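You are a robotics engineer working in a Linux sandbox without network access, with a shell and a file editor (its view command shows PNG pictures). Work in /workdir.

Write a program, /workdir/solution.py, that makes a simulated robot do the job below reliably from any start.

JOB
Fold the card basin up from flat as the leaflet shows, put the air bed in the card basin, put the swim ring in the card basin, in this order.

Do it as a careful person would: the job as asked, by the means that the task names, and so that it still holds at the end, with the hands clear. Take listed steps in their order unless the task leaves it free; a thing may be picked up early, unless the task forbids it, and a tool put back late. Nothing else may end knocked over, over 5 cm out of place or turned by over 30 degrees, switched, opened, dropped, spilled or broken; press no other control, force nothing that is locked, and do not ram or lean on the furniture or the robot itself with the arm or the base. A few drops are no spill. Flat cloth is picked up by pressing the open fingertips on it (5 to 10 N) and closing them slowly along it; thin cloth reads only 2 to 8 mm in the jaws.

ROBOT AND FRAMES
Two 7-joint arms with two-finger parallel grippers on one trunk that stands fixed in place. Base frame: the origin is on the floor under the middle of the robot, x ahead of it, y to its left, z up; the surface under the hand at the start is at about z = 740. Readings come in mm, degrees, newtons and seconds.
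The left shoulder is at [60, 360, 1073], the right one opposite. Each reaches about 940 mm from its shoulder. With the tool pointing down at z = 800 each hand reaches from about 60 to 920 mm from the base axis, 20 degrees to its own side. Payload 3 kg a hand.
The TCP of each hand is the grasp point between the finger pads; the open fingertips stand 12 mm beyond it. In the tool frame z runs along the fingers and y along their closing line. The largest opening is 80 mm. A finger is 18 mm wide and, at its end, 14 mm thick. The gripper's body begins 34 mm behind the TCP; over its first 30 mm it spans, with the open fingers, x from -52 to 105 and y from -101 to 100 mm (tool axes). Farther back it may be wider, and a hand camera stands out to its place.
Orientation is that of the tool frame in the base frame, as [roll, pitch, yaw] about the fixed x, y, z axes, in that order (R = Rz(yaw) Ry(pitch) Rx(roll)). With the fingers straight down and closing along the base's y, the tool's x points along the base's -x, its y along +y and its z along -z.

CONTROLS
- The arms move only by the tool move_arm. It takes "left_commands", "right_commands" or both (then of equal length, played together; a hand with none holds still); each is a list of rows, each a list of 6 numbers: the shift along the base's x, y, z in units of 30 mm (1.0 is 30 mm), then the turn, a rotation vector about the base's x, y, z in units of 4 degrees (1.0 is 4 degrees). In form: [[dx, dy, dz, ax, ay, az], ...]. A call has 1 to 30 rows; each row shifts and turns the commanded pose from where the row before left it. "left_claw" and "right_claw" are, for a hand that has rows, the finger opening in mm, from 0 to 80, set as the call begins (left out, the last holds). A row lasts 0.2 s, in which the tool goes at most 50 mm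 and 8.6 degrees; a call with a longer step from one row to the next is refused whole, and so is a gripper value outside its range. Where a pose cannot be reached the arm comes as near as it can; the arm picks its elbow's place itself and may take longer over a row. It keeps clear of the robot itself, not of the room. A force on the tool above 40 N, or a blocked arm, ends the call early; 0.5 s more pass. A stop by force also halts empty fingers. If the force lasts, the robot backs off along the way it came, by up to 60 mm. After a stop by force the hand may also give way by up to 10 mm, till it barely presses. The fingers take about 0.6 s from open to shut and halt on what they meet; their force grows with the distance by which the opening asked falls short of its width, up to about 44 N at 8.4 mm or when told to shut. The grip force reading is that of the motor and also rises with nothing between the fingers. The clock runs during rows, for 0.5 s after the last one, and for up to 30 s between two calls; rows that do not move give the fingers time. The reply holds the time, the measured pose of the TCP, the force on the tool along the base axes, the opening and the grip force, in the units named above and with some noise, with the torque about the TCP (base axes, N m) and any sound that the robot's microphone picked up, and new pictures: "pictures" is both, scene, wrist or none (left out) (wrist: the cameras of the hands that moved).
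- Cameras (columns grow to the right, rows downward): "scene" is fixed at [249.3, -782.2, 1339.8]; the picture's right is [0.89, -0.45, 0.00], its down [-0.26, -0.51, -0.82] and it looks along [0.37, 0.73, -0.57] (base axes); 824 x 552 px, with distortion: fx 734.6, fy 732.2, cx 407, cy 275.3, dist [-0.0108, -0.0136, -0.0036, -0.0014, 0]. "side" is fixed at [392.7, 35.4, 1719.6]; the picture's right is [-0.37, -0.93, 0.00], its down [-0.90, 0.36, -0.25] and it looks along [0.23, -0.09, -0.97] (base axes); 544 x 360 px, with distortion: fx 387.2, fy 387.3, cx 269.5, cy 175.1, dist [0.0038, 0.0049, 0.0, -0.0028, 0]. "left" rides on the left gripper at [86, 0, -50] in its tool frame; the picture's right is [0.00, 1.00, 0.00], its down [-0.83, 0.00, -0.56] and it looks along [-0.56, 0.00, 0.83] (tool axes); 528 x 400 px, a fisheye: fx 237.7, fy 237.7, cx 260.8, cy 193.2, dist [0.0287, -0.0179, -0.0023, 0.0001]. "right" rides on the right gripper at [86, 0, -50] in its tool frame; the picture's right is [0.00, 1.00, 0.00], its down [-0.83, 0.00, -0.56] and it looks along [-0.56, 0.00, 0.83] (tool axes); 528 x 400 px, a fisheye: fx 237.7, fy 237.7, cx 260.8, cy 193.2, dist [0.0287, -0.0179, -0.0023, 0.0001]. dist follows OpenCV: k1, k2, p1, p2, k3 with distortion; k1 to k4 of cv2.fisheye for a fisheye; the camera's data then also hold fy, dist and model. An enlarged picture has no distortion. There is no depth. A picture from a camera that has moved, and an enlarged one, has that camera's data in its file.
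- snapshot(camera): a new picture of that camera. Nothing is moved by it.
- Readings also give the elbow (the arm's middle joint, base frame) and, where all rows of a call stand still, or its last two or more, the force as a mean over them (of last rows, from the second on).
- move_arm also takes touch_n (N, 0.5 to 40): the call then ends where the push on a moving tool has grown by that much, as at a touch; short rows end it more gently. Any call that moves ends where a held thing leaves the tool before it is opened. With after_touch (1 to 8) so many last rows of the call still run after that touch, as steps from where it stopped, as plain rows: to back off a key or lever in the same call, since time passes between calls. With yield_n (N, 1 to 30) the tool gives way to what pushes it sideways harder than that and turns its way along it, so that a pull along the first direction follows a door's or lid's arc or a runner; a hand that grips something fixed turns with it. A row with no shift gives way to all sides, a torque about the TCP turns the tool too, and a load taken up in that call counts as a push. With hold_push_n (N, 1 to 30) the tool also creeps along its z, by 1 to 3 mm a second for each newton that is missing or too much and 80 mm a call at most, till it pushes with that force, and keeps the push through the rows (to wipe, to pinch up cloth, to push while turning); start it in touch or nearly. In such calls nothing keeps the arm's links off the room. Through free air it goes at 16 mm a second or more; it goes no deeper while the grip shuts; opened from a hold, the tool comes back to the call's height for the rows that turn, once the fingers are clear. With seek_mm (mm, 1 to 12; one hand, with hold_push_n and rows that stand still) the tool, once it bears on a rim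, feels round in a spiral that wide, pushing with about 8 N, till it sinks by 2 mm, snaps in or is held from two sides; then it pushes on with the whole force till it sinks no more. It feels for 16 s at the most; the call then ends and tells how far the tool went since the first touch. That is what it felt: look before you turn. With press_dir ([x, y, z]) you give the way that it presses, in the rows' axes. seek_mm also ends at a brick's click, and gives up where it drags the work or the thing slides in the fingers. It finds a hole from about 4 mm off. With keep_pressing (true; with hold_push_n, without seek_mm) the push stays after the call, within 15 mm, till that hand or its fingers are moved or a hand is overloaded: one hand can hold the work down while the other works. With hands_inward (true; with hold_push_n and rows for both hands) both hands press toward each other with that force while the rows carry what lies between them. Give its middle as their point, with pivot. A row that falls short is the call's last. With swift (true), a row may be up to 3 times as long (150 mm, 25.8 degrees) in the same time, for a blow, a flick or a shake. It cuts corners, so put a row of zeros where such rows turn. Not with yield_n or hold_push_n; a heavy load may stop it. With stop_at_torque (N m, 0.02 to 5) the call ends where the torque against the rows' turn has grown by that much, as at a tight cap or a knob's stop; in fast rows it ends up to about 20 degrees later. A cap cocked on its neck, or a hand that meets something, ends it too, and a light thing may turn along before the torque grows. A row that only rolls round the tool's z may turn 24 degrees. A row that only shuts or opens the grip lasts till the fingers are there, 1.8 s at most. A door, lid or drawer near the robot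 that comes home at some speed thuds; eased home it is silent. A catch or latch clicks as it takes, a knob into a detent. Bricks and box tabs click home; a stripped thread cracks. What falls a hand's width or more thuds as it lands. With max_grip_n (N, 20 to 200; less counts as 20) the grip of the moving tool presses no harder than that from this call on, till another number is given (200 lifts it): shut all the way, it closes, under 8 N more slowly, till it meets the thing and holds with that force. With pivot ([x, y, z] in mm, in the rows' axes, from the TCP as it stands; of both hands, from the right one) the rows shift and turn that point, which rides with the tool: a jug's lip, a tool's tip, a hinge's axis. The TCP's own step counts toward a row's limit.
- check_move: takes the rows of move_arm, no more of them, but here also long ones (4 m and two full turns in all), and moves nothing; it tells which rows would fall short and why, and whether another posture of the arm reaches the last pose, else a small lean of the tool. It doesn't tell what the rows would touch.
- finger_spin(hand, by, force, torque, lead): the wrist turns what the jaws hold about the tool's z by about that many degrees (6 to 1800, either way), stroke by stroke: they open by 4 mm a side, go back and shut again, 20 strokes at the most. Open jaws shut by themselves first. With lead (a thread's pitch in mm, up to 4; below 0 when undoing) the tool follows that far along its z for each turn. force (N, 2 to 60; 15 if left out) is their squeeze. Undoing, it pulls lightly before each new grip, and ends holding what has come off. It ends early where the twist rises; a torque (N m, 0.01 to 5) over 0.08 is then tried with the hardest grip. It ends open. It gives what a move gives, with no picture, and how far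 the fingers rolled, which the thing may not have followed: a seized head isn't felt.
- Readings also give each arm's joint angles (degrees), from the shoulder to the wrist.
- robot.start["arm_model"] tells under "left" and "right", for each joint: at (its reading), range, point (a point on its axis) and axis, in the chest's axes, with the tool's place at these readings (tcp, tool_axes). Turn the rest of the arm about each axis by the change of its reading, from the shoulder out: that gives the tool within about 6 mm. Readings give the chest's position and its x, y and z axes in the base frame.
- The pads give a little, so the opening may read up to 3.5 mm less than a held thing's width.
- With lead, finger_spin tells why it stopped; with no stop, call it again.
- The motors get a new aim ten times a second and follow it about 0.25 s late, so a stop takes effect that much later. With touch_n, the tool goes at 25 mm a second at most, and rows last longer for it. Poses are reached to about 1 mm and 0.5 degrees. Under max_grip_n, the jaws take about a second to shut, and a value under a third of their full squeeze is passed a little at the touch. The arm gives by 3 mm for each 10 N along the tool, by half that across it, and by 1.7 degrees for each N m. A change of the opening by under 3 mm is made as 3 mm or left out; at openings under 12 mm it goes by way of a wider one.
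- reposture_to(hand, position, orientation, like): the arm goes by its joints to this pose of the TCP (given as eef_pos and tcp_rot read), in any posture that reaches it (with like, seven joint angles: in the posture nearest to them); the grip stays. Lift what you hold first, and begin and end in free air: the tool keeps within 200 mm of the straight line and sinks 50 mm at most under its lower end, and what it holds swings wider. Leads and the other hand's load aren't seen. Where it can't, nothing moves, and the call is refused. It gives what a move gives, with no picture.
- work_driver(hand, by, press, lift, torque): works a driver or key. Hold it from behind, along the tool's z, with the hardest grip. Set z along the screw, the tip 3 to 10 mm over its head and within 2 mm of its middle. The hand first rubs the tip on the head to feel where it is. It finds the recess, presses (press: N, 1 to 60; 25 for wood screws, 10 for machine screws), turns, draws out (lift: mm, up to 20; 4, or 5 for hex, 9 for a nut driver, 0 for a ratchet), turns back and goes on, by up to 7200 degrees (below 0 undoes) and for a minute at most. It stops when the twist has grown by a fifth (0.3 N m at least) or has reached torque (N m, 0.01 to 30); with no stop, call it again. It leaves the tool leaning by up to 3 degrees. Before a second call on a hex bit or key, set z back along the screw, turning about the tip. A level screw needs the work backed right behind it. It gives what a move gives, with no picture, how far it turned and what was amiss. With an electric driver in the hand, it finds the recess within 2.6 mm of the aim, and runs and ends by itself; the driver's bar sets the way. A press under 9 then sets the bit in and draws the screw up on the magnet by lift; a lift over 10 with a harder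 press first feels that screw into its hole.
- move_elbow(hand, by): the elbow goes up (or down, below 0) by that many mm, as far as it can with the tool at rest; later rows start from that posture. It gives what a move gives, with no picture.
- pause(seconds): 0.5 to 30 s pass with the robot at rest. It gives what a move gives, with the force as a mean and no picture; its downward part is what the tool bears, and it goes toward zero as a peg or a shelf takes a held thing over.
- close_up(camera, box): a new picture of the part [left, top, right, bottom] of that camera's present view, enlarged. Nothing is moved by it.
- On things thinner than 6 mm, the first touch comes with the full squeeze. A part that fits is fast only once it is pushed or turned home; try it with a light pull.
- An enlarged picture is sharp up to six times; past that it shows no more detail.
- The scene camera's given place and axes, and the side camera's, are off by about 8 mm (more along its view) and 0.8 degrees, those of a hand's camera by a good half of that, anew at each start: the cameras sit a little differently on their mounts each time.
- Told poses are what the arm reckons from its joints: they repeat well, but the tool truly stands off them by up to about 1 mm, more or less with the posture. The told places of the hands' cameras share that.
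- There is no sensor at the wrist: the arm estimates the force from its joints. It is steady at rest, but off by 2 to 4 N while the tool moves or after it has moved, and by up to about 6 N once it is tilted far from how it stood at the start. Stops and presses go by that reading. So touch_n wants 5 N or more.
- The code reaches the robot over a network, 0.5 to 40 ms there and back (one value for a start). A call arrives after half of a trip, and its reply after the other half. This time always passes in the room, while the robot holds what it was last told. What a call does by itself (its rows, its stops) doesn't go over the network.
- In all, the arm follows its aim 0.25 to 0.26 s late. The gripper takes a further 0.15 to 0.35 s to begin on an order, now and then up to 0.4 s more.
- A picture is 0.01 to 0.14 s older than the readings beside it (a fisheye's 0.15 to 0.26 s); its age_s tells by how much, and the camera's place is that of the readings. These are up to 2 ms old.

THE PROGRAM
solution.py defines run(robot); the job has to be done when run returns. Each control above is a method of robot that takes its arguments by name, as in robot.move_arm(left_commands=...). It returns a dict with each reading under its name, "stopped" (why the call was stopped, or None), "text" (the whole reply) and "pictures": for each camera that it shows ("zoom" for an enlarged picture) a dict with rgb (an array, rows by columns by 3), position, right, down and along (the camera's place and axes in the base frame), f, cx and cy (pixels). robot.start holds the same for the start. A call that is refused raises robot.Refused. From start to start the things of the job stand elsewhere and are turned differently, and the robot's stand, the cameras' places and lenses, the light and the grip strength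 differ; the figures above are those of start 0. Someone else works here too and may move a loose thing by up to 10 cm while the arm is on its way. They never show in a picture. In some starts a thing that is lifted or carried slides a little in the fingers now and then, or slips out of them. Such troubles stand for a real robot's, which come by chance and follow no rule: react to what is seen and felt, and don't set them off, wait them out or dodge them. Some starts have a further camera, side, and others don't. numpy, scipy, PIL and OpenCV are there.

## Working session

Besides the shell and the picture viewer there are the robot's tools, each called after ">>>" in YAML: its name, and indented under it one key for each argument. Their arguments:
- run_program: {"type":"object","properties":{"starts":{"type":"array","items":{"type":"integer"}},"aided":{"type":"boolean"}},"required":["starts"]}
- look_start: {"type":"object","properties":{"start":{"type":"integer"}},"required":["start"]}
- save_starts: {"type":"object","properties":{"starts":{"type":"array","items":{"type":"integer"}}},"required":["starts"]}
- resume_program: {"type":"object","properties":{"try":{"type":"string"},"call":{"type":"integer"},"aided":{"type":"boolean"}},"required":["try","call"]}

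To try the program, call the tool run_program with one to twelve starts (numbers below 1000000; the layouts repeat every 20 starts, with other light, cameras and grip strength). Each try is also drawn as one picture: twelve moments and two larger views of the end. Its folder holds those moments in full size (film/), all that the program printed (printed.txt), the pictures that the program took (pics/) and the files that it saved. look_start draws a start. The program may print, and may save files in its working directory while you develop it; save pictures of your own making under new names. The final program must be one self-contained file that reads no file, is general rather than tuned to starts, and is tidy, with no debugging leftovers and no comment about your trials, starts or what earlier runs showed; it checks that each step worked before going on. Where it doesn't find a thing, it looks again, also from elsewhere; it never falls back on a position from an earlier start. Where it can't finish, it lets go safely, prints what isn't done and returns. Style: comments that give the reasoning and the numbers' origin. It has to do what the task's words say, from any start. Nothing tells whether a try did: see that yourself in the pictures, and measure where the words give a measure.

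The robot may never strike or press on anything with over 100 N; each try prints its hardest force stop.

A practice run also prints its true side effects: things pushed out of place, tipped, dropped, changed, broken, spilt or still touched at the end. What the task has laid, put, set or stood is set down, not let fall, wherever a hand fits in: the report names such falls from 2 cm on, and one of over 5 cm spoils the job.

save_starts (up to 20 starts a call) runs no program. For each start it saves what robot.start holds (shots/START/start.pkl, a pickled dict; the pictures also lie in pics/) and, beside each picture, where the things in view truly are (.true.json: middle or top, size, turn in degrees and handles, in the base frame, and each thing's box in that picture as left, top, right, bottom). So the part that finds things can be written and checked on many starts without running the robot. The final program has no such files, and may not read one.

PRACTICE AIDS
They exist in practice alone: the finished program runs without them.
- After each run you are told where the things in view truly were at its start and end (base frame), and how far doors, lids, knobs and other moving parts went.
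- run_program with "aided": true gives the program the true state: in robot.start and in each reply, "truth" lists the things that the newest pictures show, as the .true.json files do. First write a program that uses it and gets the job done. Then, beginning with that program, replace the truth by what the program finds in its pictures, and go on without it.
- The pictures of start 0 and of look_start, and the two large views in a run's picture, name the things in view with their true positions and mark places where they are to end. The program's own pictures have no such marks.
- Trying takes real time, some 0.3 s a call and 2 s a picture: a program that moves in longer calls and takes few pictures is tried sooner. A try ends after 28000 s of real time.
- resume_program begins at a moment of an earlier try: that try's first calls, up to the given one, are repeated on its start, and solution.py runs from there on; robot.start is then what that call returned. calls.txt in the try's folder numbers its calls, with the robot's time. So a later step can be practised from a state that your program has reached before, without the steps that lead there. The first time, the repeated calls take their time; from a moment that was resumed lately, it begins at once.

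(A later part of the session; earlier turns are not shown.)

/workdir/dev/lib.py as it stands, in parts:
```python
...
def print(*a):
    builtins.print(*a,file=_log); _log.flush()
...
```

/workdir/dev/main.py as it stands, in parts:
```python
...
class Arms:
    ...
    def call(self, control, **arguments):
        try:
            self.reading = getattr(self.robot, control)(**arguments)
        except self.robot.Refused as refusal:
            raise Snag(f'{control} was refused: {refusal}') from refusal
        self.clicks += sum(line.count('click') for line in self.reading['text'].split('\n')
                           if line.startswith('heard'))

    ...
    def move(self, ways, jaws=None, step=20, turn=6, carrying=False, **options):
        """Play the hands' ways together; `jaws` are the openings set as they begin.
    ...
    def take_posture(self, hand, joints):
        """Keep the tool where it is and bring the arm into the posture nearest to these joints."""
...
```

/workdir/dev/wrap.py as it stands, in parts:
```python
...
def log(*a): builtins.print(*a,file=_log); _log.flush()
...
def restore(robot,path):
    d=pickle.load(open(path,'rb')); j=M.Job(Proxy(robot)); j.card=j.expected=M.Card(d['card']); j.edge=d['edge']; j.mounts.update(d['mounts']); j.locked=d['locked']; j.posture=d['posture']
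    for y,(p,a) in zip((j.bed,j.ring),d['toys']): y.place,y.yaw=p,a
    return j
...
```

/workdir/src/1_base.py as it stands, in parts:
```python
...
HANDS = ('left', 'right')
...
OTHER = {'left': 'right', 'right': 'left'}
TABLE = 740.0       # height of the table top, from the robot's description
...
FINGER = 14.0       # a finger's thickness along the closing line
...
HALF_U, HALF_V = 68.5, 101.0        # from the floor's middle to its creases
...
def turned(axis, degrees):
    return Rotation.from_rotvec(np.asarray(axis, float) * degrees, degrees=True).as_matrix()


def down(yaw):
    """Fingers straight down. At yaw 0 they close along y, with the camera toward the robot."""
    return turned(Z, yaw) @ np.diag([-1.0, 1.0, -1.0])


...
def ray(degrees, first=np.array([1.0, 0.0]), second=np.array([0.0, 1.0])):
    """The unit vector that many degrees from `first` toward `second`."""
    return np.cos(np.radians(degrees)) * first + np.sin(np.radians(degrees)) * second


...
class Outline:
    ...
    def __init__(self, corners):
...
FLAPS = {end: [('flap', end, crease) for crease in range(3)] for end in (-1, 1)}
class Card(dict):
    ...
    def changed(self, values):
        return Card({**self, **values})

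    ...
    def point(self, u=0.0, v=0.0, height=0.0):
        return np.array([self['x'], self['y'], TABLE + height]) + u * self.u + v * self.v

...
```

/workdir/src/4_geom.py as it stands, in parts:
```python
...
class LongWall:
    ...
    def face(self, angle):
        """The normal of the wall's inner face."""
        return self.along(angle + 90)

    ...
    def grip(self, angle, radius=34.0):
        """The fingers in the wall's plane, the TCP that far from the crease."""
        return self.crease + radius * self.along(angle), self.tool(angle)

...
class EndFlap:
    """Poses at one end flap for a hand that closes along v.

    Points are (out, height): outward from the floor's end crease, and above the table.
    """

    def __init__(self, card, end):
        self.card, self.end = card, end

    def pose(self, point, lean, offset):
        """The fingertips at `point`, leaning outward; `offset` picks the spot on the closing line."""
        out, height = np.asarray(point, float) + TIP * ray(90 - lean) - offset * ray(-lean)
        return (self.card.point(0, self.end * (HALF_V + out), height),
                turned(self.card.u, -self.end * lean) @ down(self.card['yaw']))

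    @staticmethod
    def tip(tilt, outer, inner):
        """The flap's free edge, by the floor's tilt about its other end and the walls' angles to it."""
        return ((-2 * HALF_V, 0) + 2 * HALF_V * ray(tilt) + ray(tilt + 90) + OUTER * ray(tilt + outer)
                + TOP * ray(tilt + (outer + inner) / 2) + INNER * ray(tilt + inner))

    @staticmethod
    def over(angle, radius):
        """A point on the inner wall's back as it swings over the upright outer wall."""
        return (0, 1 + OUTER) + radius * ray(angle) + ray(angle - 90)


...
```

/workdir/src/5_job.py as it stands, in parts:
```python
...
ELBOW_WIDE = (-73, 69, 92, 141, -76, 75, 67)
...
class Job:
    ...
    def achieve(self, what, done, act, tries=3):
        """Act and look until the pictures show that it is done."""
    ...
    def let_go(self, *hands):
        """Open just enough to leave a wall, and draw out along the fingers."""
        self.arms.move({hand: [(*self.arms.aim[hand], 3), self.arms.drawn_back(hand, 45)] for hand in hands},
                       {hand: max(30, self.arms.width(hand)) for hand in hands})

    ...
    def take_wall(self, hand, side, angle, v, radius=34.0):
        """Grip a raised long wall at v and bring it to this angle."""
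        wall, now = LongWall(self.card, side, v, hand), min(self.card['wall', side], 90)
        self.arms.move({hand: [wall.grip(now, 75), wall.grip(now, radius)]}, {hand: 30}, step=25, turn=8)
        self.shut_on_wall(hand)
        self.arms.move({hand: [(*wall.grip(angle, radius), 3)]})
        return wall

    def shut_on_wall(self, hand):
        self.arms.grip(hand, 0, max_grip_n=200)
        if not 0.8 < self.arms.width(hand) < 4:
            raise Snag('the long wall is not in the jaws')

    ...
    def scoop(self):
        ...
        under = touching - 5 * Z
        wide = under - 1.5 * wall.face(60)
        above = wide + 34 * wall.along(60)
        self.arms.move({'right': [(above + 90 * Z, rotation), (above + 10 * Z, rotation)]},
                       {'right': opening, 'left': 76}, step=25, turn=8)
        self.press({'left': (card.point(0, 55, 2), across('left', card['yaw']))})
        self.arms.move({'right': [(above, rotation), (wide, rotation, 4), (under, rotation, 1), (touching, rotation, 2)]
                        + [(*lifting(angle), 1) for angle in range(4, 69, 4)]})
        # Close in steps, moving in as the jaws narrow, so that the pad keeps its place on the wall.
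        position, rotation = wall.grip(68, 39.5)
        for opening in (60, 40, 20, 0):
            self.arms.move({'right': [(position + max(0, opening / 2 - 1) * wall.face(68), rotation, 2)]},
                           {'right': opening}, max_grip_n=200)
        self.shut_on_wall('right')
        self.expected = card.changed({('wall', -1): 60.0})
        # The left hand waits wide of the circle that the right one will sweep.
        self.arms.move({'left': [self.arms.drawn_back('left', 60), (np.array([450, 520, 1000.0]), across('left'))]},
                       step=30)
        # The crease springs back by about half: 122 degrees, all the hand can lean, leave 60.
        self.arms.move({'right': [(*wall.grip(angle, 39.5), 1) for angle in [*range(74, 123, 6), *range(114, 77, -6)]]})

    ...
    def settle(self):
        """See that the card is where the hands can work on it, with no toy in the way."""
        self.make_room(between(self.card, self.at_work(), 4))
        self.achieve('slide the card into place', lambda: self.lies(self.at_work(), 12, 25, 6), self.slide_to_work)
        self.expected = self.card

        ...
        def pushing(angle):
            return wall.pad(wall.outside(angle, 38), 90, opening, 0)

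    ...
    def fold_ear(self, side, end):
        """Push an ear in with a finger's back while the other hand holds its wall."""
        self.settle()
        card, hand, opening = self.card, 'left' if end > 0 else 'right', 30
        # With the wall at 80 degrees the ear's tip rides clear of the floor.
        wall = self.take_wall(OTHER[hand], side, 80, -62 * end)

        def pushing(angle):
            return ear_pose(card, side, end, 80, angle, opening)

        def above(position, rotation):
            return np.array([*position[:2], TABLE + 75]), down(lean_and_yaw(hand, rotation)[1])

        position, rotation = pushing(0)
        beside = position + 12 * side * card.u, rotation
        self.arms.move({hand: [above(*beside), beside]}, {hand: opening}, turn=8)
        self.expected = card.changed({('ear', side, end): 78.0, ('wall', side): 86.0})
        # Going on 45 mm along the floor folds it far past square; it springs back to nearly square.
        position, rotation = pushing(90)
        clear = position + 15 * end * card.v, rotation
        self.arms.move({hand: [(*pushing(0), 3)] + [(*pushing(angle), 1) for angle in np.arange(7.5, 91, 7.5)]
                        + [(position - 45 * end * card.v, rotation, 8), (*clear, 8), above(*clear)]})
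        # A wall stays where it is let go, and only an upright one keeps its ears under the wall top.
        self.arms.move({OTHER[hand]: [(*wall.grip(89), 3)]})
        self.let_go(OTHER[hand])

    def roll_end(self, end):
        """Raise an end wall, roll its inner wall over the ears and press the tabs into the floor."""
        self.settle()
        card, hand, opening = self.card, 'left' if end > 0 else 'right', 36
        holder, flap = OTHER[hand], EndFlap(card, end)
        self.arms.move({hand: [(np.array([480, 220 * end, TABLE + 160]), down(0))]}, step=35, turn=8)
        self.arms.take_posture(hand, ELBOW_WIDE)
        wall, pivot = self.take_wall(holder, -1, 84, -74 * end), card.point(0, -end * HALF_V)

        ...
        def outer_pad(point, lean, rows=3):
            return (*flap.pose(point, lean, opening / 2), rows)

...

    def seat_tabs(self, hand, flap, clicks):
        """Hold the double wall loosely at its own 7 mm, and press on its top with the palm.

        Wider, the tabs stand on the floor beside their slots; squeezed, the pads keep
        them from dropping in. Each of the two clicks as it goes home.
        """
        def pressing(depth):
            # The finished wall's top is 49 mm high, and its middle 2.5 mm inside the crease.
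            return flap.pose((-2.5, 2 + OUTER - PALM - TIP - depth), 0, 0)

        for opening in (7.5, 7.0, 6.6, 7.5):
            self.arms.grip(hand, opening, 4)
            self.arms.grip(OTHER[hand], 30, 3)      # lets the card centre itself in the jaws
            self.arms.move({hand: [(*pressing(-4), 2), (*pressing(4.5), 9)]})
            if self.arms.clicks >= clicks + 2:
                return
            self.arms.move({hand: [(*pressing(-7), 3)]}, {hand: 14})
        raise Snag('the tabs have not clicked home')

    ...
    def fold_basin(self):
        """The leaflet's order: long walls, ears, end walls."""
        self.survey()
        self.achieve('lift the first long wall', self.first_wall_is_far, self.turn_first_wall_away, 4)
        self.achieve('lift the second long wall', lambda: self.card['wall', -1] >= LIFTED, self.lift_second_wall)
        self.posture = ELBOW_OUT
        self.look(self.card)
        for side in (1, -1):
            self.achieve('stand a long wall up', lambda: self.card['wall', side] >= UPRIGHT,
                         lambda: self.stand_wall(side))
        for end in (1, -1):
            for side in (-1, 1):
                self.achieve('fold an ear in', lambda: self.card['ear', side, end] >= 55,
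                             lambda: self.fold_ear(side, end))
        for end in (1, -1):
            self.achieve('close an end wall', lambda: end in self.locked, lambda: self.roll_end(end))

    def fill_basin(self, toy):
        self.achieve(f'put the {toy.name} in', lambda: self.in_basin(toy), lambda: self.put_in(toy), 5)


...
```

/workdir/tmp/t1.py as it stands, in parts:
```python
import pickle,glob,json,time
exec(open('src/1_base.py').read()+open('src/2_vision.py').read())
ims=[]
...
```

View /workdir/runs/060_start11/film/10_601s.png

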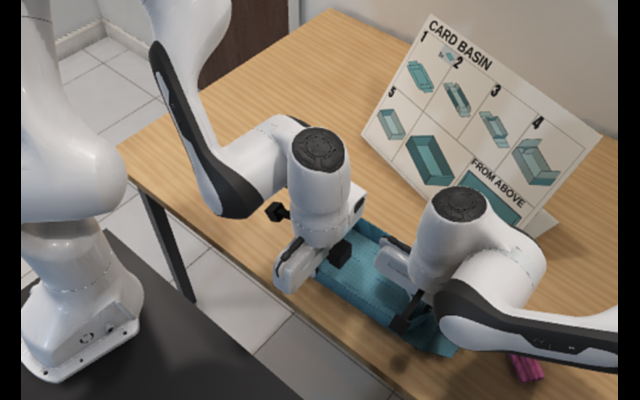

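```bash
cd /workdir && ./lg 060 all | cut -c1-200 | sed -n '/#4[4-9] /,/#130 /p'; for d in runs/*/; do ls $d/pics 2>/dev/null | grep -c zoom | tr '\n' ' '; done
```

```text
#44 [54] drag:885 l:(388,160,880) F(0,-1,0) w50.8 s30(156,-51,39,-23) r:(387,-63,880) F(1,-1,0) w49.9 s28(145,-47,40,-14)
#45 [56] press:865 l:(388,160,759) F(0,0,0) w50.8 s28(148,-76,27,-5) r:(386,-63,760) F(0,-1,0) w49.9 s30(139,-69,31,1)
#46 [58] press:866 l:(388,161,754) F(-1,3,16) w50.8 s28(148,-78,27,-4) r:(386,-63,754) F(-1,-5,15) w49.9 s30(139,-70,30,1)
#47 [60] drag:892 l:(375,162,754) F(5,2,16) w50.4 s27(150,-79,26,-2) r:(376,-62,754) F(2,-6,14) w49.5 s30(140,-72,31,3)
#48 [61] stand_by:629 l:(373,162,870) F(1,-1,-2) w50.8 s25(158,-49,34,-24) r:(374,-63,870) F(0,-1,0) w49.9 s27(147,-48,37,-13)
#49 [63] stand_by:630 l:(450,250,900) F(0,-1,-1) w79.9 s33(151,-50,44,-39) r:(450,-151,899) F(-1,0,0) w80.1 s30(145,-46,44,-29)
#50 [64] stand_by:633 l:(450,250,900) F(0,-1,-1) w79.9 s35(151,-52,46,-38)
#51 [64] stand_by:633 r:(450,-151,899) F(-1,0,0) w80.1 s30(145,-46,44,-29)
#55 [69] stand_by:629
#56 [70] stand_by:630 l:(450,250,980) F(0,0,-2) w79.9 s41(148,-46,60,-40) r:(450,-151,981) F(0,0,-1) w80.1 s35(143,-41,57,-32)
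#57 [71] stand_by:633 l:(450,249,980) F(-1,0,0) w79.9 s48(148,-51,65,-36)
#58 [72] stand_by:633 r:(449,-150,980) F(0,0,0) w80.1 s36(142,-42,57,-31)
#62 [76] stand_by:629
#63 [77] stand_by:630 l:(449,249,1061) F(0,-1,0) w79.9 s52(142,-44,76,-38) r:(450,-152,1060) F(0,-1,-2) w80.1 s41(137,-38,70,-32)
#64 [78] stand_by:633 l:(450,250,1060) F(-1,0,-1) w79.9 s52(142,-45,77,-38)
#65 [79] stand_by:633 r:(450,-150,1060) F(-1,-1,0) w80.1 s42(137,-39,70,-31)
== #68 look est (374.8,49.9,-0.2) W 2 1 E 0 0 -1 -1 R 0 -1 2 L -1 0 2   bed(449,-257)e(0,1) ring(461,387)e(0,-2)
        true (375.0,50.0,0.0) W ? 0
#69 [84] scoop:927 r:(281,-4,785) F(-1,0,0) w80.1 s-21(148,-78,7,54)
#70 [88] press:865 l:(375,104,760) F(0,-1,0) w75.9 s34(145,-77,33,2) r:(281,-4,785) F(-1,0,0) w80.1 s-21(148,-78,7,54)
#71 [90] press:866 l:(376,105,754) F(-1,3,13) w75.9 s34(144,-78,33,3) r:(281,-4,786) F(-1,0,0) w80.1 s-21(148,-78,7,54)
#72 [96] scoop:930 l:(376,105,754) F(1,1,16) w75.9 s34(144,-78,33,3) r:(326,-4,793) F(-3,0,0) w80.1 s-14(147,-62,4,27)
#73 [97] scoop:935 l:(376,105,754) F(1,1,16) w75.9 s34(144,-79,33,3) r:(317,-4,789) F(-4,1,1) w60.5 s-15(147,-63,4,29)
#74 [98] scoop:935 l:(376,104,754) F(1,0,16) w75.9 s34(144,-79,33,3) r:(308,-5,785) F(-2,0,-1) w40.7 s-16(147,-64,3,31)
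#75 [99] scoop:935 l:(376,104,754) F(1,1,16) w75.9 s34(144,-78,33,3) r:(299,-4,782) F(-2,0,-1) w19.8 s-17(148,-64,3,33)
#76 [101] scoop:935 l:(376,104,754) F(0,1,16) w75.9 s34(144,-78,33,3) r:(291,-4,778) F(1,2,2) w1.8 s-18(148,-65,2,36)
#77 [101] shut_on_wall:904 l:(376,104,754) F(2,-1,12) w75.9 s34(144,-78,33,3) r:(291,-4,778) F(0,-1,6) w1.8 s-18(148,-65,2,36)
#78 [106] scoop:940 l:(450,521,1000) F(0,-1,0) w75.9 s56(143,-54,73,-72) r:(291,-4,778) F(-2,-2,6) w1.8 s-18(148,-65,2,36)
#79 [110] scoop:943 r:(298,-5,780) F(-1,-1,3) w1.8 s-19(148,52,8,-66)
#80 [117] swing_round:958 r:(416,150,806) F(0,-1,-1) w1.8 s-51(64,52,106,84)
#81 [120] swing_round:958 r:(457,105,780) F(-1,0,0) w1.3 s-52(93,68,82,100)
#82 [122] let_go:712 r:(474,106,821) F(0,0,0) w30.4 s-52(91,66,86,101)
#83 [123] stand_by:629 r:(473,106,870) F(0,0,-1) w30.4 s-52(92,63,89,102)
#84 [128] stand_by:630 l:(451,250,900) F(0,0,0) w79.9 s37(151,-54,47,-37) r:(450,-150,900) F(1,1,-1) w80.1 s-13(147,24,35,-80)
#85 [129] stand_by:633 l:(450,250,900) F(-1,0,0) w79.9 s37(151,-54,47,-37)
#86 [131] stand_by:633 r:(450,-150,900) F(1,0,0) w80.1 s32(145,-48,45,-28)
#90 [136] stand_by:629
#91 [138] stand_by:630 l:(450,250,981) F(0,0,0) w79.9 s43(148,-47,61,-39) r:(450,-150,980) F(0,0,0) w80.1 s37(142,-42,58,-31)
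#92 [138] stand_by:633 l:(450,250,981) F(0,1,0) w79.9 s48(148,-51,65,-36)
#93 [139] stand_by:633 r:(450,-150,980) F(0,2,0) w80.1 s38(142,-43,58,-30)
== #96 look est (372.6,51.7,-179.8) W 57 1 E 0 0 0 0 R -1 -1 3 L -1 0 2   bed(449,-258)e(0,0) ring(461,387)e(0,-2)
        true (372.0,52.0,-180.0) W 58 0
#97 [144] scoop:927 r:(280,-4,784) F(0,0,1) w80.1 s-24(148,-73,4,50)
#98 [148] press:865 l:(372,106,760) F(0,0,0) w75.9 s35(145,-79,34,3) r:(279,-4,784) F(0,0,1) w80.1 s-24(148,-73,4,50)
#99 [150] press:866 l:(372,107,754) F(-2,4,16) w75.9 s35(145,-80,34,4) r:(279,-4,784) F(0,1,1) w80.1 s-24(148,-73,4,50)
#100 [156] scoop:930 l:(372,107,754) F(-2,3,16) w75.9 s35(145,-80,34,4) r:(325,-4,792) F(-4,-1,-2) w80.1 s-15(147,-61,4,27)
#101 [157] scoop:935 l:(373,106,754) F(-1,2,15) w75.9 s35(145,-80,34,4) r:(316,-4,788) F(-2,0,0) w60.3 s-16(147,-62,3,29)
#102 [159] scoop:935 l:(373,106,754) F(-1,2,16) w75.9 s35(145,-80,34,4) r:(307,-4,784) F(0,-2,-2) w40.7 s-17(148,-62,3,31)
#103 [160] scoop:935 l:(373,106,754) F(-1,2,15) w75.9 s35(145,-80,34,4) r:(298,-4,780) F(-2,-2,-2) w19.8 s-18(148,-63,2,33)
#104 [161] scoop:935 l:(374,106,754) F(0,0,1) w75.9 s35(144,-80,34,4) r:(291,-4,778) F(-1,-1,0) w1.8 s-18(148,-62,2,33) >> stopped in row 2 (left hand): the force on the tool passed its limit at 40 N 
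!! lift the second long wall: stopped in row 2 (left hand): the force on the tool passed its limit at 40 N (the readings are from after the stop)
#105 [163] let_go:712 l:(373,107,799) F(-1,0,-1) w75.9 s33(148,-69,35,-2) r:(291,-4,778) F(0,0,2) w1.8 s-18(148,-62,2,33)
#106 [165] let_go:712 l:(373,106,799) F(-1,-1,0) w75.9 s33(148,-70,35,-2) r:(275,-3,819) F(0,1,0) w29.7 s-9(153,-59,12,28)
#107 [166] stand_by:629 l:(373,107,870) F(0,0,0) w75.9 s33(152,-56,41,-12) r:(275,-4,870) F(-2,0,0) w29.7 s-1(155,-56,22,21)
#108 [168] stand_by:630 l:(449,252,900) F(0,0,0) w79.9 s40(151,-57,50,-35) r:(450,-148,900) F(0,0,-1) w80.1 s0(148,0,32,-62)
#109 [169] stand_by:633 l:(450,252,900) F(0,-1,0) w79.9 s40(151,-57,50,-35)
#110 [171] stand_by:633 r:(450,-148,900) F(-1,1,0) w80.1 s32(144,-48,45,-28)
== #113 look est (388.8,53.1,2.0) W 35 57 E 0 0 0 0 R -1 0 2 L -1 0 4   bed(449,-257)e(0,1) ring(461,387)e(0,-2)
        true (389.0,53.0,2.0) W 36 58
#114 [174] drag:885 l:(387,164,880) F(-1,0,0) w49.9 s35(155,-56,43,-19) r:(391,-59,880) F(-1,0,0) w49.9 s29(144,-48,41,-15)
#115 [176] press:865 l:(386,165,759) F(-1,0,0) w49.9 s33(148,-80,31,-3) r:(390,-59,759) F(-1,1,0) w49.9 s30(138,-69,32,-1)
#116 [179] press:866 l:(387,166,754) F(-2,2,16) w49.9 s33(148,-82,31,-2) r:(390,-59,754) F(-2,-4,15) w49.9 s30(138,-70,31,0)
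#117 [180] drag:892 l:(378,162,754) F(6,3,16) w49.5 s32(149,-82,31,-2) r:(374,-62,754) F(3,-3,16) w49.3 s30(140,-72,30,4)
#118 [182] stand_by:629 l:(375,162,869) F(1,0,-1) w49.9 s31(157,-56,39,-20) r:(372,-63,870) F(0,1,-1) w49.9 s26(148,-47,37,-12)
#119 [183] stand_by:630 l:(450,253,900) F(-1,-1,0) w79.9 s38(151,-55,48,-36) r:(450,-148,900) F(1,0,1) w80.1 s30(145,-46,44,-28)
#120 [184] stand_by:633 l:(450,253,900) F(-1,0,0) w79.9 s38(151,-55,48,-36)
#121 [184] stand_by:633 r:(450,-147,900) F(0,0,1) w80.1 s31(145,-47,44,-28)
== #124 look est (376.0,50.3,0.7) W 34 57 E 0 1 0 0 R -1 -1 3 L -1 -1 3   bed(450,-257)e(1,1) ring(461,387)e(0,-2)
        true (376.0,50.0,1.0) W 36 58
#125 [190] scoop:927 r:(283,-6,784) F(0,0,0) w80.1 s-32(151,-59,-3,40)
#126 [192] press:865 l:(375,106,760) F(-1,0,0) w75.9 s32(145,-76,32,2) r:(283,-5,785) F(0,0,-1) w80.1 s-32(151,-59,-3,40)
#127 [195] press:866 l:(376,105,754) F(-2,2,14) w75.9 s32(144,-77,32,3) r:(283,-5,785) F(0,-1,-1) w80.1 s-32(151,-59,-3,40)
#128 [200] scoop:930 l:(376,105,754) F(0,0,11) w75.9 s32(144,-77,32,3) r:(329,-5,792) F(-3,2,-2) w80.1 s-17(148,-57,2,22)
#129 [201] scoop:935 l:(376,105,754) F(-1,2,13) w75.9 s32(144,-77,32,3) r:(319,-6,788) F(-2,0,0) w60.3 s-18(148,-57,1,24)
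#130 [202] scoop:935 l:(376,105,754) F(0,1,12) w75.9 s32(144,-77,32,3) r:(310,-6,785) F(-2,0,-2) w40.5 s-19(148,-58,0,26)
8 0 0 0 0 0 0 0 0 0 0 0 0 0 0 0 0 0 0 0 0 0 0 0 0 0 0 0 0 0 0 0 0 0 0 0 0 0 0 0 0 0 0 0 0 0 0 0 0 0 0 0 2 2 0 0 0 0 0 0 
```

```bash
cd /workdir && ls runs/001*/pics; python3 - <<'P'
import cv2,glob,numpy as np
fs=sorted(glob.glob('runs/001*/pics/*zoom*.png'))
for f in fs: print(f,cv2.imread(f).shape)
P
```

```text
ls: cannot access 'runs/001*/pics': No such file or directory
```

```bash
cd /workdir && ls runs | head -4; d=$(ls -d runs/*/ | head -1); ls $d/pics;  python3 - <<'P'
import cv2,glob,numpy as np
fs=sorted(glob.glob(sorted(glob.glob('runs/*/'))[0]+'pics/*zoom*.png'))
for f in fs: print(f,cv2.imread(f).shape)
P
```

```text
002_start11
003_start6
004_start14
005_start14
000_left.json
000_left.png
000_right.json
000_right.png
000_scene.json
000_scene.png
000_side.json
000_side.png
001_right.json
001_right.png
001_scene.json
001_scene.png
002_zoom.json
002_zoom.png
003_zoom.json
003_zoom.png
004_zoom.json
004_zoom.png
005_zoom.json
005_zoom.png
runs/002_start11/pics/002_zoom.png (549, 824, 3)
runs/002_start11/pics/003_zoom.png (549, 824, 3)
runs/002_start11/pics/004_zoom.png (549, 824, 3)
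runs/002_start11/pics/005_zoom.png (528, 528, 3)
```

View /workdir/runs/002_start11/pics/002_zoom.png

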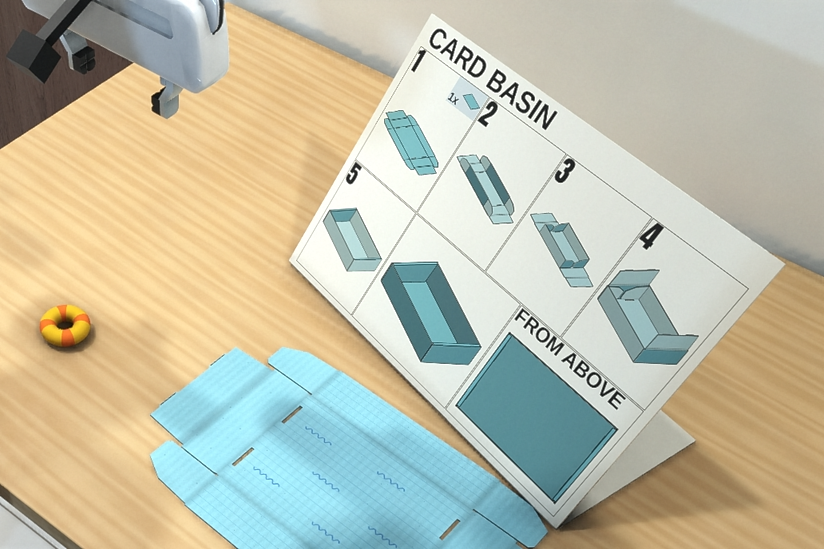

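View /workdir/runs/002_start11/pics/005_zoom.png

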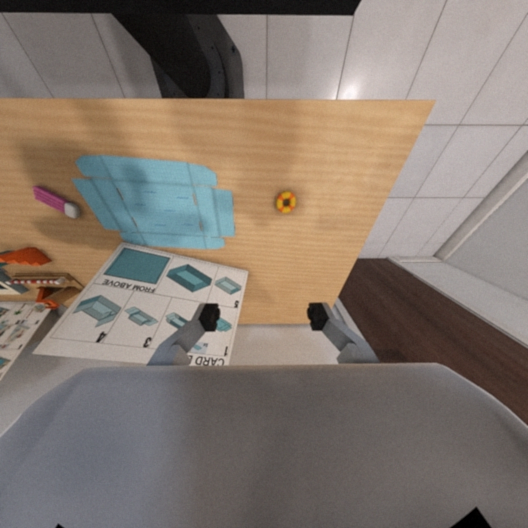

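```bash
cd /workdir && python3 - <<'P'
import re
f='src/5_job.py'; s=open(f).read()
old=s[s.index("        # Close in steps, moving in as the jaws narrow"):s.index("        self.expected = card.changed({('wall', -1): 60.0})")]
new='''        # Close in steps, moving in as the jaws narrow, so that the pad keeps its place on the wall.
        # They shut only once the hand is at rest, or they would jerk the card under the other one.
        position, rotation = wall.grip(68, 39.5)
        for opening in (60, 40, 24, 12):
            self.arms.move({'right': [(position + (opening / 2 - 1) * wall.face(68), rotation, 2)]},
                           {'right': opening}, max_grip_n=200)
        self.arms.move({'right': [(position, rotation, 2)]})
        self.shut_on_wall('right')
'''
s=s.replace(old,new)
old=s[s.index("        self.arms.move({hand: [(*pushing(0), 3)] + [(*pushing(angle), 1) for angle in np.arange(7.5"):s.index("        # A wall stays where it is let go")]
new='''        self.arms.move({hand: [(*pushing(0), 3)] + [(*pushing(angle), 1) for angle in np.arange(7.5, 91, 7.5)]
                        + [(position - 45 * end * card.v, rotation, 8)]})
        self.arms.call('pause', seconds=8)
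        self.arms.move({hand: [(*clear, 8), above(*clear)]})
'''
s=s.replace(old,new)
old=s[s.index("    def roll_end(self, end):"):s.index("    def seat_tabs(")]
new='''    def come_to_end(self, end):
        """Bring one hand over this end, closing along v, while the other takes the near wall."""
        self.settle()
        hand = 'left' if end > 0 else 'right'
        self.arms.move({hand: [(np.array([480, 220 * end, TABLE + 160]), down(0))]}, step=35, turn=8)
        self.arms.take_posture(hand, ELBOW_WIDE)
        return hand, self.take_wall(OTHER[hand], -1, 84, -74 * end)

    def end_is_up(self, end):
        outer, top, inner = (self.card[crease] for crease in FLAPS[end])
        return outer >= 30 and top + inner >= 28

    def raise_end(self, end):
        """Lift an end flap on one pad, stand its outer wall against the ears and crease it over them."""
        hand, wall = self.come_to_end(end)
        card, holder, flap = self.card, OTHER[hand], EndFlap(self.card, end, opening=36)
        pivot = card.point(0, -end * HALF_V)

        def tilted(tilt, angle=84):
            (position, rotation), turn = wall.grip(angle), turned(card.u, end * tilt)
            return pivot + turn @ (position - pivot), turn @ rotation

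        def under_tip(tilt, outer, inner, lean, depth=16, gap=1, rows=3):
            return flap.outer_pad(flap.tip(tilt, outer, inner) - depth * ray(90 - lean) + gap * ray(-lean), lean, rows)

        # Tilting the card by 10 degrees lifts the flap's tip 50 mm: room for a finger under it.
        self.arms.move({holder: [(*tilted(tilt), 1) for tilt in np.linspace(0, 10, 7)[1:]]})
        self.arms.move({hand: [under_tip(10, 0, 0, 35, -40, 5)[:2], under_tip(10, 0, 0, 35, 16, 5),
                               under_tip(10, 0, 0, 35, rows=2)]}, {hand: flap.opening}, turn=8)
        # The pad keeps the tip up while the card is laid down again; all three creases give a little.
        stages = [(7, 7, 13, 35), (4, 15, 30, 33), (0, 30, 48, 28)]
        self.arms.move({holder: [(*tilted(stage[0]), 3) for stage in stages] + [(*tilted(0, 88), 4)],
                        hand: [under_tip(*stage) for stage in stages] + [under_tip(0, 45, 62, 25, rows=4)]})
        self.expected = card.changed(dict(zip(FLAPS[end], (50.0, 46.0, 0.0))))
        # The outer wall stops at the ears, and the pad creases the inner wall over it to level.
        self.arms.move({hand: [flap.outer_pad((28, 76), 20, 4), flap.outer_pad((8, 82), 15),
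                               flap.outer_pad(flap.over(100, 34), 15)]
                        + [flap.outer_pad(flap.over(angle, 34), lean, 2)
                           for angle, lean in ((115, 15), (130, 15), (145, 15), (160, 15), (170, 10), (178, 10))]})
        self.arms.call('pause', seconds=5)
        self.arms.move({hand: [flap.outer_pad(point, 15) for point in ((-30, 70), (0, 90), (30, 110))]})
        self.let_go(holder)

    def roll_end(self, end):
        """Roll the inner wall over the ears with one finger, while the other backs the outer wall."""
        self.achieve('raise an end wall', lambda: self.end_is_up(end), lambda: self.raise_end(end))
        hand, wall = self.come_to_end(end)
        card, flap = self.card, EndFlap(self.card, end, opening=40)
        self.arms.move({OTHER[hand]: [(*wall.grip(88), 2)],
                        hand: [flap.inner_back((48, 110), 15)[:2], flap.inner_back((48, 76), 15)]},
                       {hand: flap.opening}, turn=8)
        # Leaning outward, the outer finger gets behind its wall before the inner wall is level;
        # past level the push on the inner wall would throw the outer one back.
        self.arms.move({hand: [flap.inner_back((20, 76), 15), flap.inner_back((-1, 79), 15),
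                               flap.inner_back(flap.over(137, 38), 15, 4)]
                        + [flap.inner_back(flap.over(angle, 38), 15, 2) for angle in (150, 165)]
                        + [flap.inner_pad(point, lean) for point, lean in
                           (((-27, 49), 15), ((-27, 40), 10), ((-25, 30), 5), ((-23.5, 20), 0), ((-22.5, 10), 0))]})
        clicks = self.arms.clicks
        for opening in (28, 16):
            self.arms.grip(hand, opening, max_grip_n=200)
        self.expected = card.changed({**dict.fromkeys(FLAPS[end], 90.0), ('ear', -1, end): 90.0, ('ear', 1, end): 90.0})
        self.seat_tabs(hand, flap, clicks)
        self.locked.add(end)
        self.let_go(*HANDS)

'''
s=s.replace(old,new)
s=s.replace('''        for end in (1, -1):
            self.achieve('close an end wall',''','''        for end in (1, -1):
            self.achieve('raise an end wall', lambda: self.end_is_up(end), lambda: self.raise_end(end))
        for end in (1, -1):
            self.achieve('close an end wall',''')
open(f,'w').write(s)

f='src/4_geom.py'; s=open(f).read()
s=s.replace('''    def __init__(self, card, end):
        self.card, self.end = card, end
''','''    def __init__(self, card, end, opening):
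        self.card, self.end, self.opening = card, end, opening
''')
s=s.replace('''    @staticmethod
    def tip(''','''    def outer_pad(self, point, lean, rows=3):
        return (*self.pose(point, lean, self.opening / 2), rows)

    def inner_pad(self, point, lean, rows=3):
        return (*self.pose(point, lean, -self.opening / 2), rows)

    def inner_back(self, point, lean, rows=3):
        """The corner of the inner finger's back, which is bevelled by 2 mm."""
        return (*self.pose(point, lean, -self.opening / 2 - FINGER + 2), rows)

    @staticmethod
    def tip(''')
open(f,'w').write(s)

f='src/1_base.py'; s=open(f).read()
open(f,'w').write(s)
P
./mk dev
cat > solution.py <<'P'
import sys; sys.path.insert(0,'/workdir/dev')
import wrap, main as M, traceback
def run(robot):
    j=wrap.restore(robot,'/workdir/runs/060_start11/state_209.pkl')
    try:
        for end in (1,-1):
            for side in (-1,1):
                j.achieve('fold an ear in', lambda: j.card['ear', side, end] >= 55, lambda: j.fold_ear(side, end))
        for end in (1, -1):
            j.achieve('raise an end wall', lambda: j.end_is_up(end), lambda: j.raise_end(end),1)
        for end in (1, -1):
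            j.achieve('close an end wall', lambda: end in j.locked, lambda: j.roll_end(end),1)
        j.fill_basin(j.bed); j.fill_basin(j.ring)
    except Exception: wrap.log(traceback.format_exc())
P
```

```text
(no output)
```

>>> resume_program:
  try: "060_start11"
  call: 209
  aided: true

```text
start 11: the program ran to its end; ended at 690 s after 184 calls; force stops 2, the hardest at 40 N; side effects: none; picture: runs/062_start11/film.png
truly, at the start (base frame, mm): card basin middle [484.0, 42.0, 741.0], turned -94.0 degrees; air bed middle [462.0, -224.0, 749.0], turned -39.0 degrees; card basin top [488.0, 42.0, 742.0], turned -94.0 degrees; swim ring middle [461.0, 389.0, 749.0], turned -113.0 degrees; card basin right back ear middle [566.0, -92.0, 741.0], turned to 0.0 degrees (shut 90.0, open 0.0); card basin leaflet middle [730.0, 42.0, 873.0], turned -107.0 degrees; card basin right inner wall middle [473.0, -133.0, 741.0], turned to 0.0 degrees (shut 90.0, open 0.0); card basin right wall top middle [474.0, -108.0, 741.0], turned to 0.0 degrees (shut 90.0, open 0.0); card basin right outer wall middle [476.0, -82.0, 741.0], turned to 0.0 degrees (shut 90.0, open 0.0); card basin left inner wall middle [496.0, 218.0, 741.0], turned to 0.0 degrees (shut 90.0, open 0.0); card basin left wall top middle [494.0, 192.0, 741.0], turned to 0.0 degrees (shut 90.0, open 0.0); card basin back wall middle [576.0, 36.0, 741.0], turned to -0.0 degrees (shut 90.0, open 0.0); card basin left outer wall middle [493.0, 167.0, 741.0], turned to 0.0 degrees (shut 90.0, open 0.0); card basin left back ear middle [583.0, 165.0, 741.0], turned to 0.0 degrees (shut 90.0, open 0.0); card basin left front ear middle [403.0, 177.0, 741.0], turned to 0.0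 degrees (shut 90.0, open 0.0); card basin right front ear middle [385.0, -80.0, 741.0], turned to 0.0 degrees (shut 90.0, open 0.0)
truly, at the end (base frame, mm): card basin middle [414.0, 18.0, 741.0], turned 91.0 degrees; air bed middle [415.0, -16.0, 751.0], turned -88.0 degrees; card basin top [410.0, 18.0, 742.0], turned 91.0 degrees; swim ring middle [414.0, 59.0, 751.0], turned 159.0 degrees; card basin left wall top middle [417.0, -81.0, 788.0], turned to 89.0 degrees (shut 90.0, open 0.0); card basin right wall top middle [412.0, 117.0, 788.0], turned to 88.8 degrees (shut 90.0, open 0.0); card basin left front ear middle [455.0, -80.0, 763.0], turned to 89.6 degrees (shut 90.0, open 0.0); card basin right front ear middle [450.0, 117.0, 763.0], turned to 89.6 degrees (shut 90.0, open 0.0); card basin left outer wall middle [417.0, -83.0, 765.0], turned to 89.4 degrees (shut 90.0, open 0.0); card basin right outer wall middle [412.0, 119.0, 765.0], turned to 89.4 degrees (shut 90.0, open 0.0); card basin left inner wall middle [416.0, -78.0, 765.0], turned to 90.1 degrees (shut 90.0, open 0.0); card basin right inner wall middle [412.0, 114.0, 765.0], turned to 90.3 degrees (shut 90.0, open 0.0); card basin left back ear middle [378.0, -82.0, 763.0], turned to 89.6 degrees (shut 90.0, open 0.0); card basin right back ear middle [373.0, 116.0, 763.0], turned to 89.6 degrees (shut 90.0, open 0.0); card basin front wall middle [483.0, 20.0, 765.0], turned to 89.3 degrees (shut 90.0, open 0.0); card basin back wall middle [346.0, 16.0, 765.0], turned to 89.3 degrees (shut 90.0, open 0.0)
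truly, parts that move: card basin right back ear turns from 90 (shut) to 0 (open) degrees: 0 at the start, -9.8 to 153.4 on the way, 89.6 at the end; card basin right inner wall turns from 90 (shut) to 0 (open) degrees: 0 at the start, 0 to 95.6 on the way, 90.3 at the end; card basin right wall top turns from 90 (shut) to 0 (open) degrees: 0 at the start, 0 to 101.2 on the way, 88.8 at the end; card basin right outer wall turns from 90 (shut) to 0 (open) degrees: 0 at the start, -0.1 to 90.5 on the way, 89.4 at the end; card basin left inner wall turns from 90 (shut) to 0 (open) degrees: 0 at the start, 0 to 96.5 on the way, 90.1 at the end; card basin left wall top turns from 90 (shut) to 0 (open) degrees: 0 at the start, 0 to 101.1 on the way, 89 at the end; card basin back wall turns from 90 (shut) to 0 (open) degrees: -0 at the start, -0 to 145.6 on the way, 89.3 at the end; card basin left outer wall turns from 90 (shut) to 0 (open) degrees: 0 at the start, 0 to 90.2 on the way, 89.4 at the end
```

```bash
cd /workdir && ./lg 062
```

```text
### runs/062_start11/
== #16 look est (414.3,17.0,0.8) W 87 83 E -1 91 -1 -1 R -1 -2 4 L -1 0 3   bed(450,-258)e(1,0) ring(461,387)e(0,-2)
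        true (414.0,17.0,1.0) W 87 84 E -1 91 -1 -1 R 0 0 0 L 0 0 0
== #32 look est (414.0,16.9,0.8) W 87 87 E -1 91 -1 90 R -2 -1 5 L 0 -1 2   bed(449,-258)e(0,0) ring(461,387)e(0,-2)
        true (414.0,17.0,1.0) W 87 87 E -1 91 -1 90 R 0 0 0 L 0 0 0
== #48 look est (414.2,16.2,0.7) W 87 87 E 92 92 -1 91 R 0 -3 4 L 0 -2 3   bed(450,-258)e(1,0) ring(461,387)e(0,-2)
        true (414.0,16.0,1.0) W 87 87 E 91 91 -1 90 R 0 0 0 L 0 0 0
== #64 look est (414.6,15.7,1.1) W 87 87 E 92 92 91 92 R 0 -4 5 L 0 -2 3   bed(449,-258)e(0,0) ring(461,387)e(0,-2)
        true (414.0,16.0,1.0) W 87 87 E 91 91 89 90 R 0 0 0 L 0 0 0
== #83 look est (415.4,15.4,1.0) W 87 87 E 88 91 83 92 R 1 -5 6 L 48 57 -3   bed(449,-258)e(0,0) ring(461,387)e(0,-2)
        true (415.0,16.0,1.0) W 87 87 E 91 91 89 90 R 1 1 1 L 51 49 2
== #102 look est (415.5,15.5,1.1) W 86 87 E 87 90 83 92 R 48 56 -3 L 48 60 -7   bed(450,-257)e(1,1) ring(461,387)e(0,-2)
        true (415.0,15.0,1.0) W 87 87 E 91 90 89 90 R 51 49 2 L 51 49 2
#111 [580] roll_end:1128 l:(413,112,763) F(0,-1,1) w15.6 s69(140,-94,65,90) r:(347,-58,775) F(-1,1,-1) w1.8 s43(144,-84,43,11) >> stopped in row 1 (left hand): the held thing left the tool
#112 [581] seat_tabs:1145 l:(414,114,762) F(0,0,1) w11.7 s69(140,-94,65,90) r:(347,-60,775) F(-1,1,-1) w1.8 s43(144,-83,43,11) >> stopped in row 4 (left hand): the held thing left the tool
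#114 [586] seat_tabs:1147 l:(413,114,755) F(-1,2,12) w7.7 s69(140,-95,64,90) r:(347,-60,775) F(-1,1,-1) w29.7 s43(144,-83,43,11) >> heard: click, click
== #122 look est (414.6,17.3,1.4) W 88 87 E 87 90 83 90 R 46 58 -6 L 90 90 90   bed(449,-258)e(0,0) ring(461,387)e(0,-2)
        true (414.0,16.0,1.0) W 88 87 E 91 90 89 90 R 50 49 2 L 89 89 90
#132 [618] seat_tabs:1145 l:(343,90,774) F(1,0,1) w1.8 s43(148,-85,42,12) r:(417,-82,762) F(0,-1,0) w6.6 s69(136,-92,65,89) >> stopped in row 4 (right hand): the held thing left the tool
#134 [622] seat_tabs:1147 l:(343,90,774) F(1,0,1) w29.7 s43(148,-85,42,12) r:(417,-80,755) F(-1,-2,12) w6.8 s69(136,-93,64,90) >> heard: click, click
== #142 look est (414.9,19.2,1.4) W 89 89 E 90 90 90 90 R 90 90 90 L 90 90 90   bed(449,-258)e(0,0) ring(461,387)e(0,-2)
        true (414.0,18.0,1.0) W 89 89 E 90 90 90 90 R 89 89 90 L 89 89 90
== #163 look est (415.0,19.1,1.4) W 89 89 E 90 90 90 90 R 90 90 90 L 90 90 90   bed(414,-10)e(-1,6) ring(461,387)e(0,-2)
        true (414.0,18.0,1.0) W 89 89 E 90 90 90 90 R 89 89 90 L 89 89 90
#173 [680] set_down:805 l:(414,60,759) F(0,-1,1) w52.8 s48(134,-80,47,3) >> stopped in row 5 (left hand): the force on the tool changed by as much as was asked; the commanded pose now lies on the row's line, as far along as the to
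== #184 look est (414.9,18.9,1.4) W 89 89 E 90 90 90 90 R 90 90 90 L 90 90 90   bed(413,-11)e(-2,5) ring(413,62)e(-1,3)
        true (414.0,18.0,1.0) W 89 89 E 90 90 90 90 R 89 89 90 L 89 89 90
```

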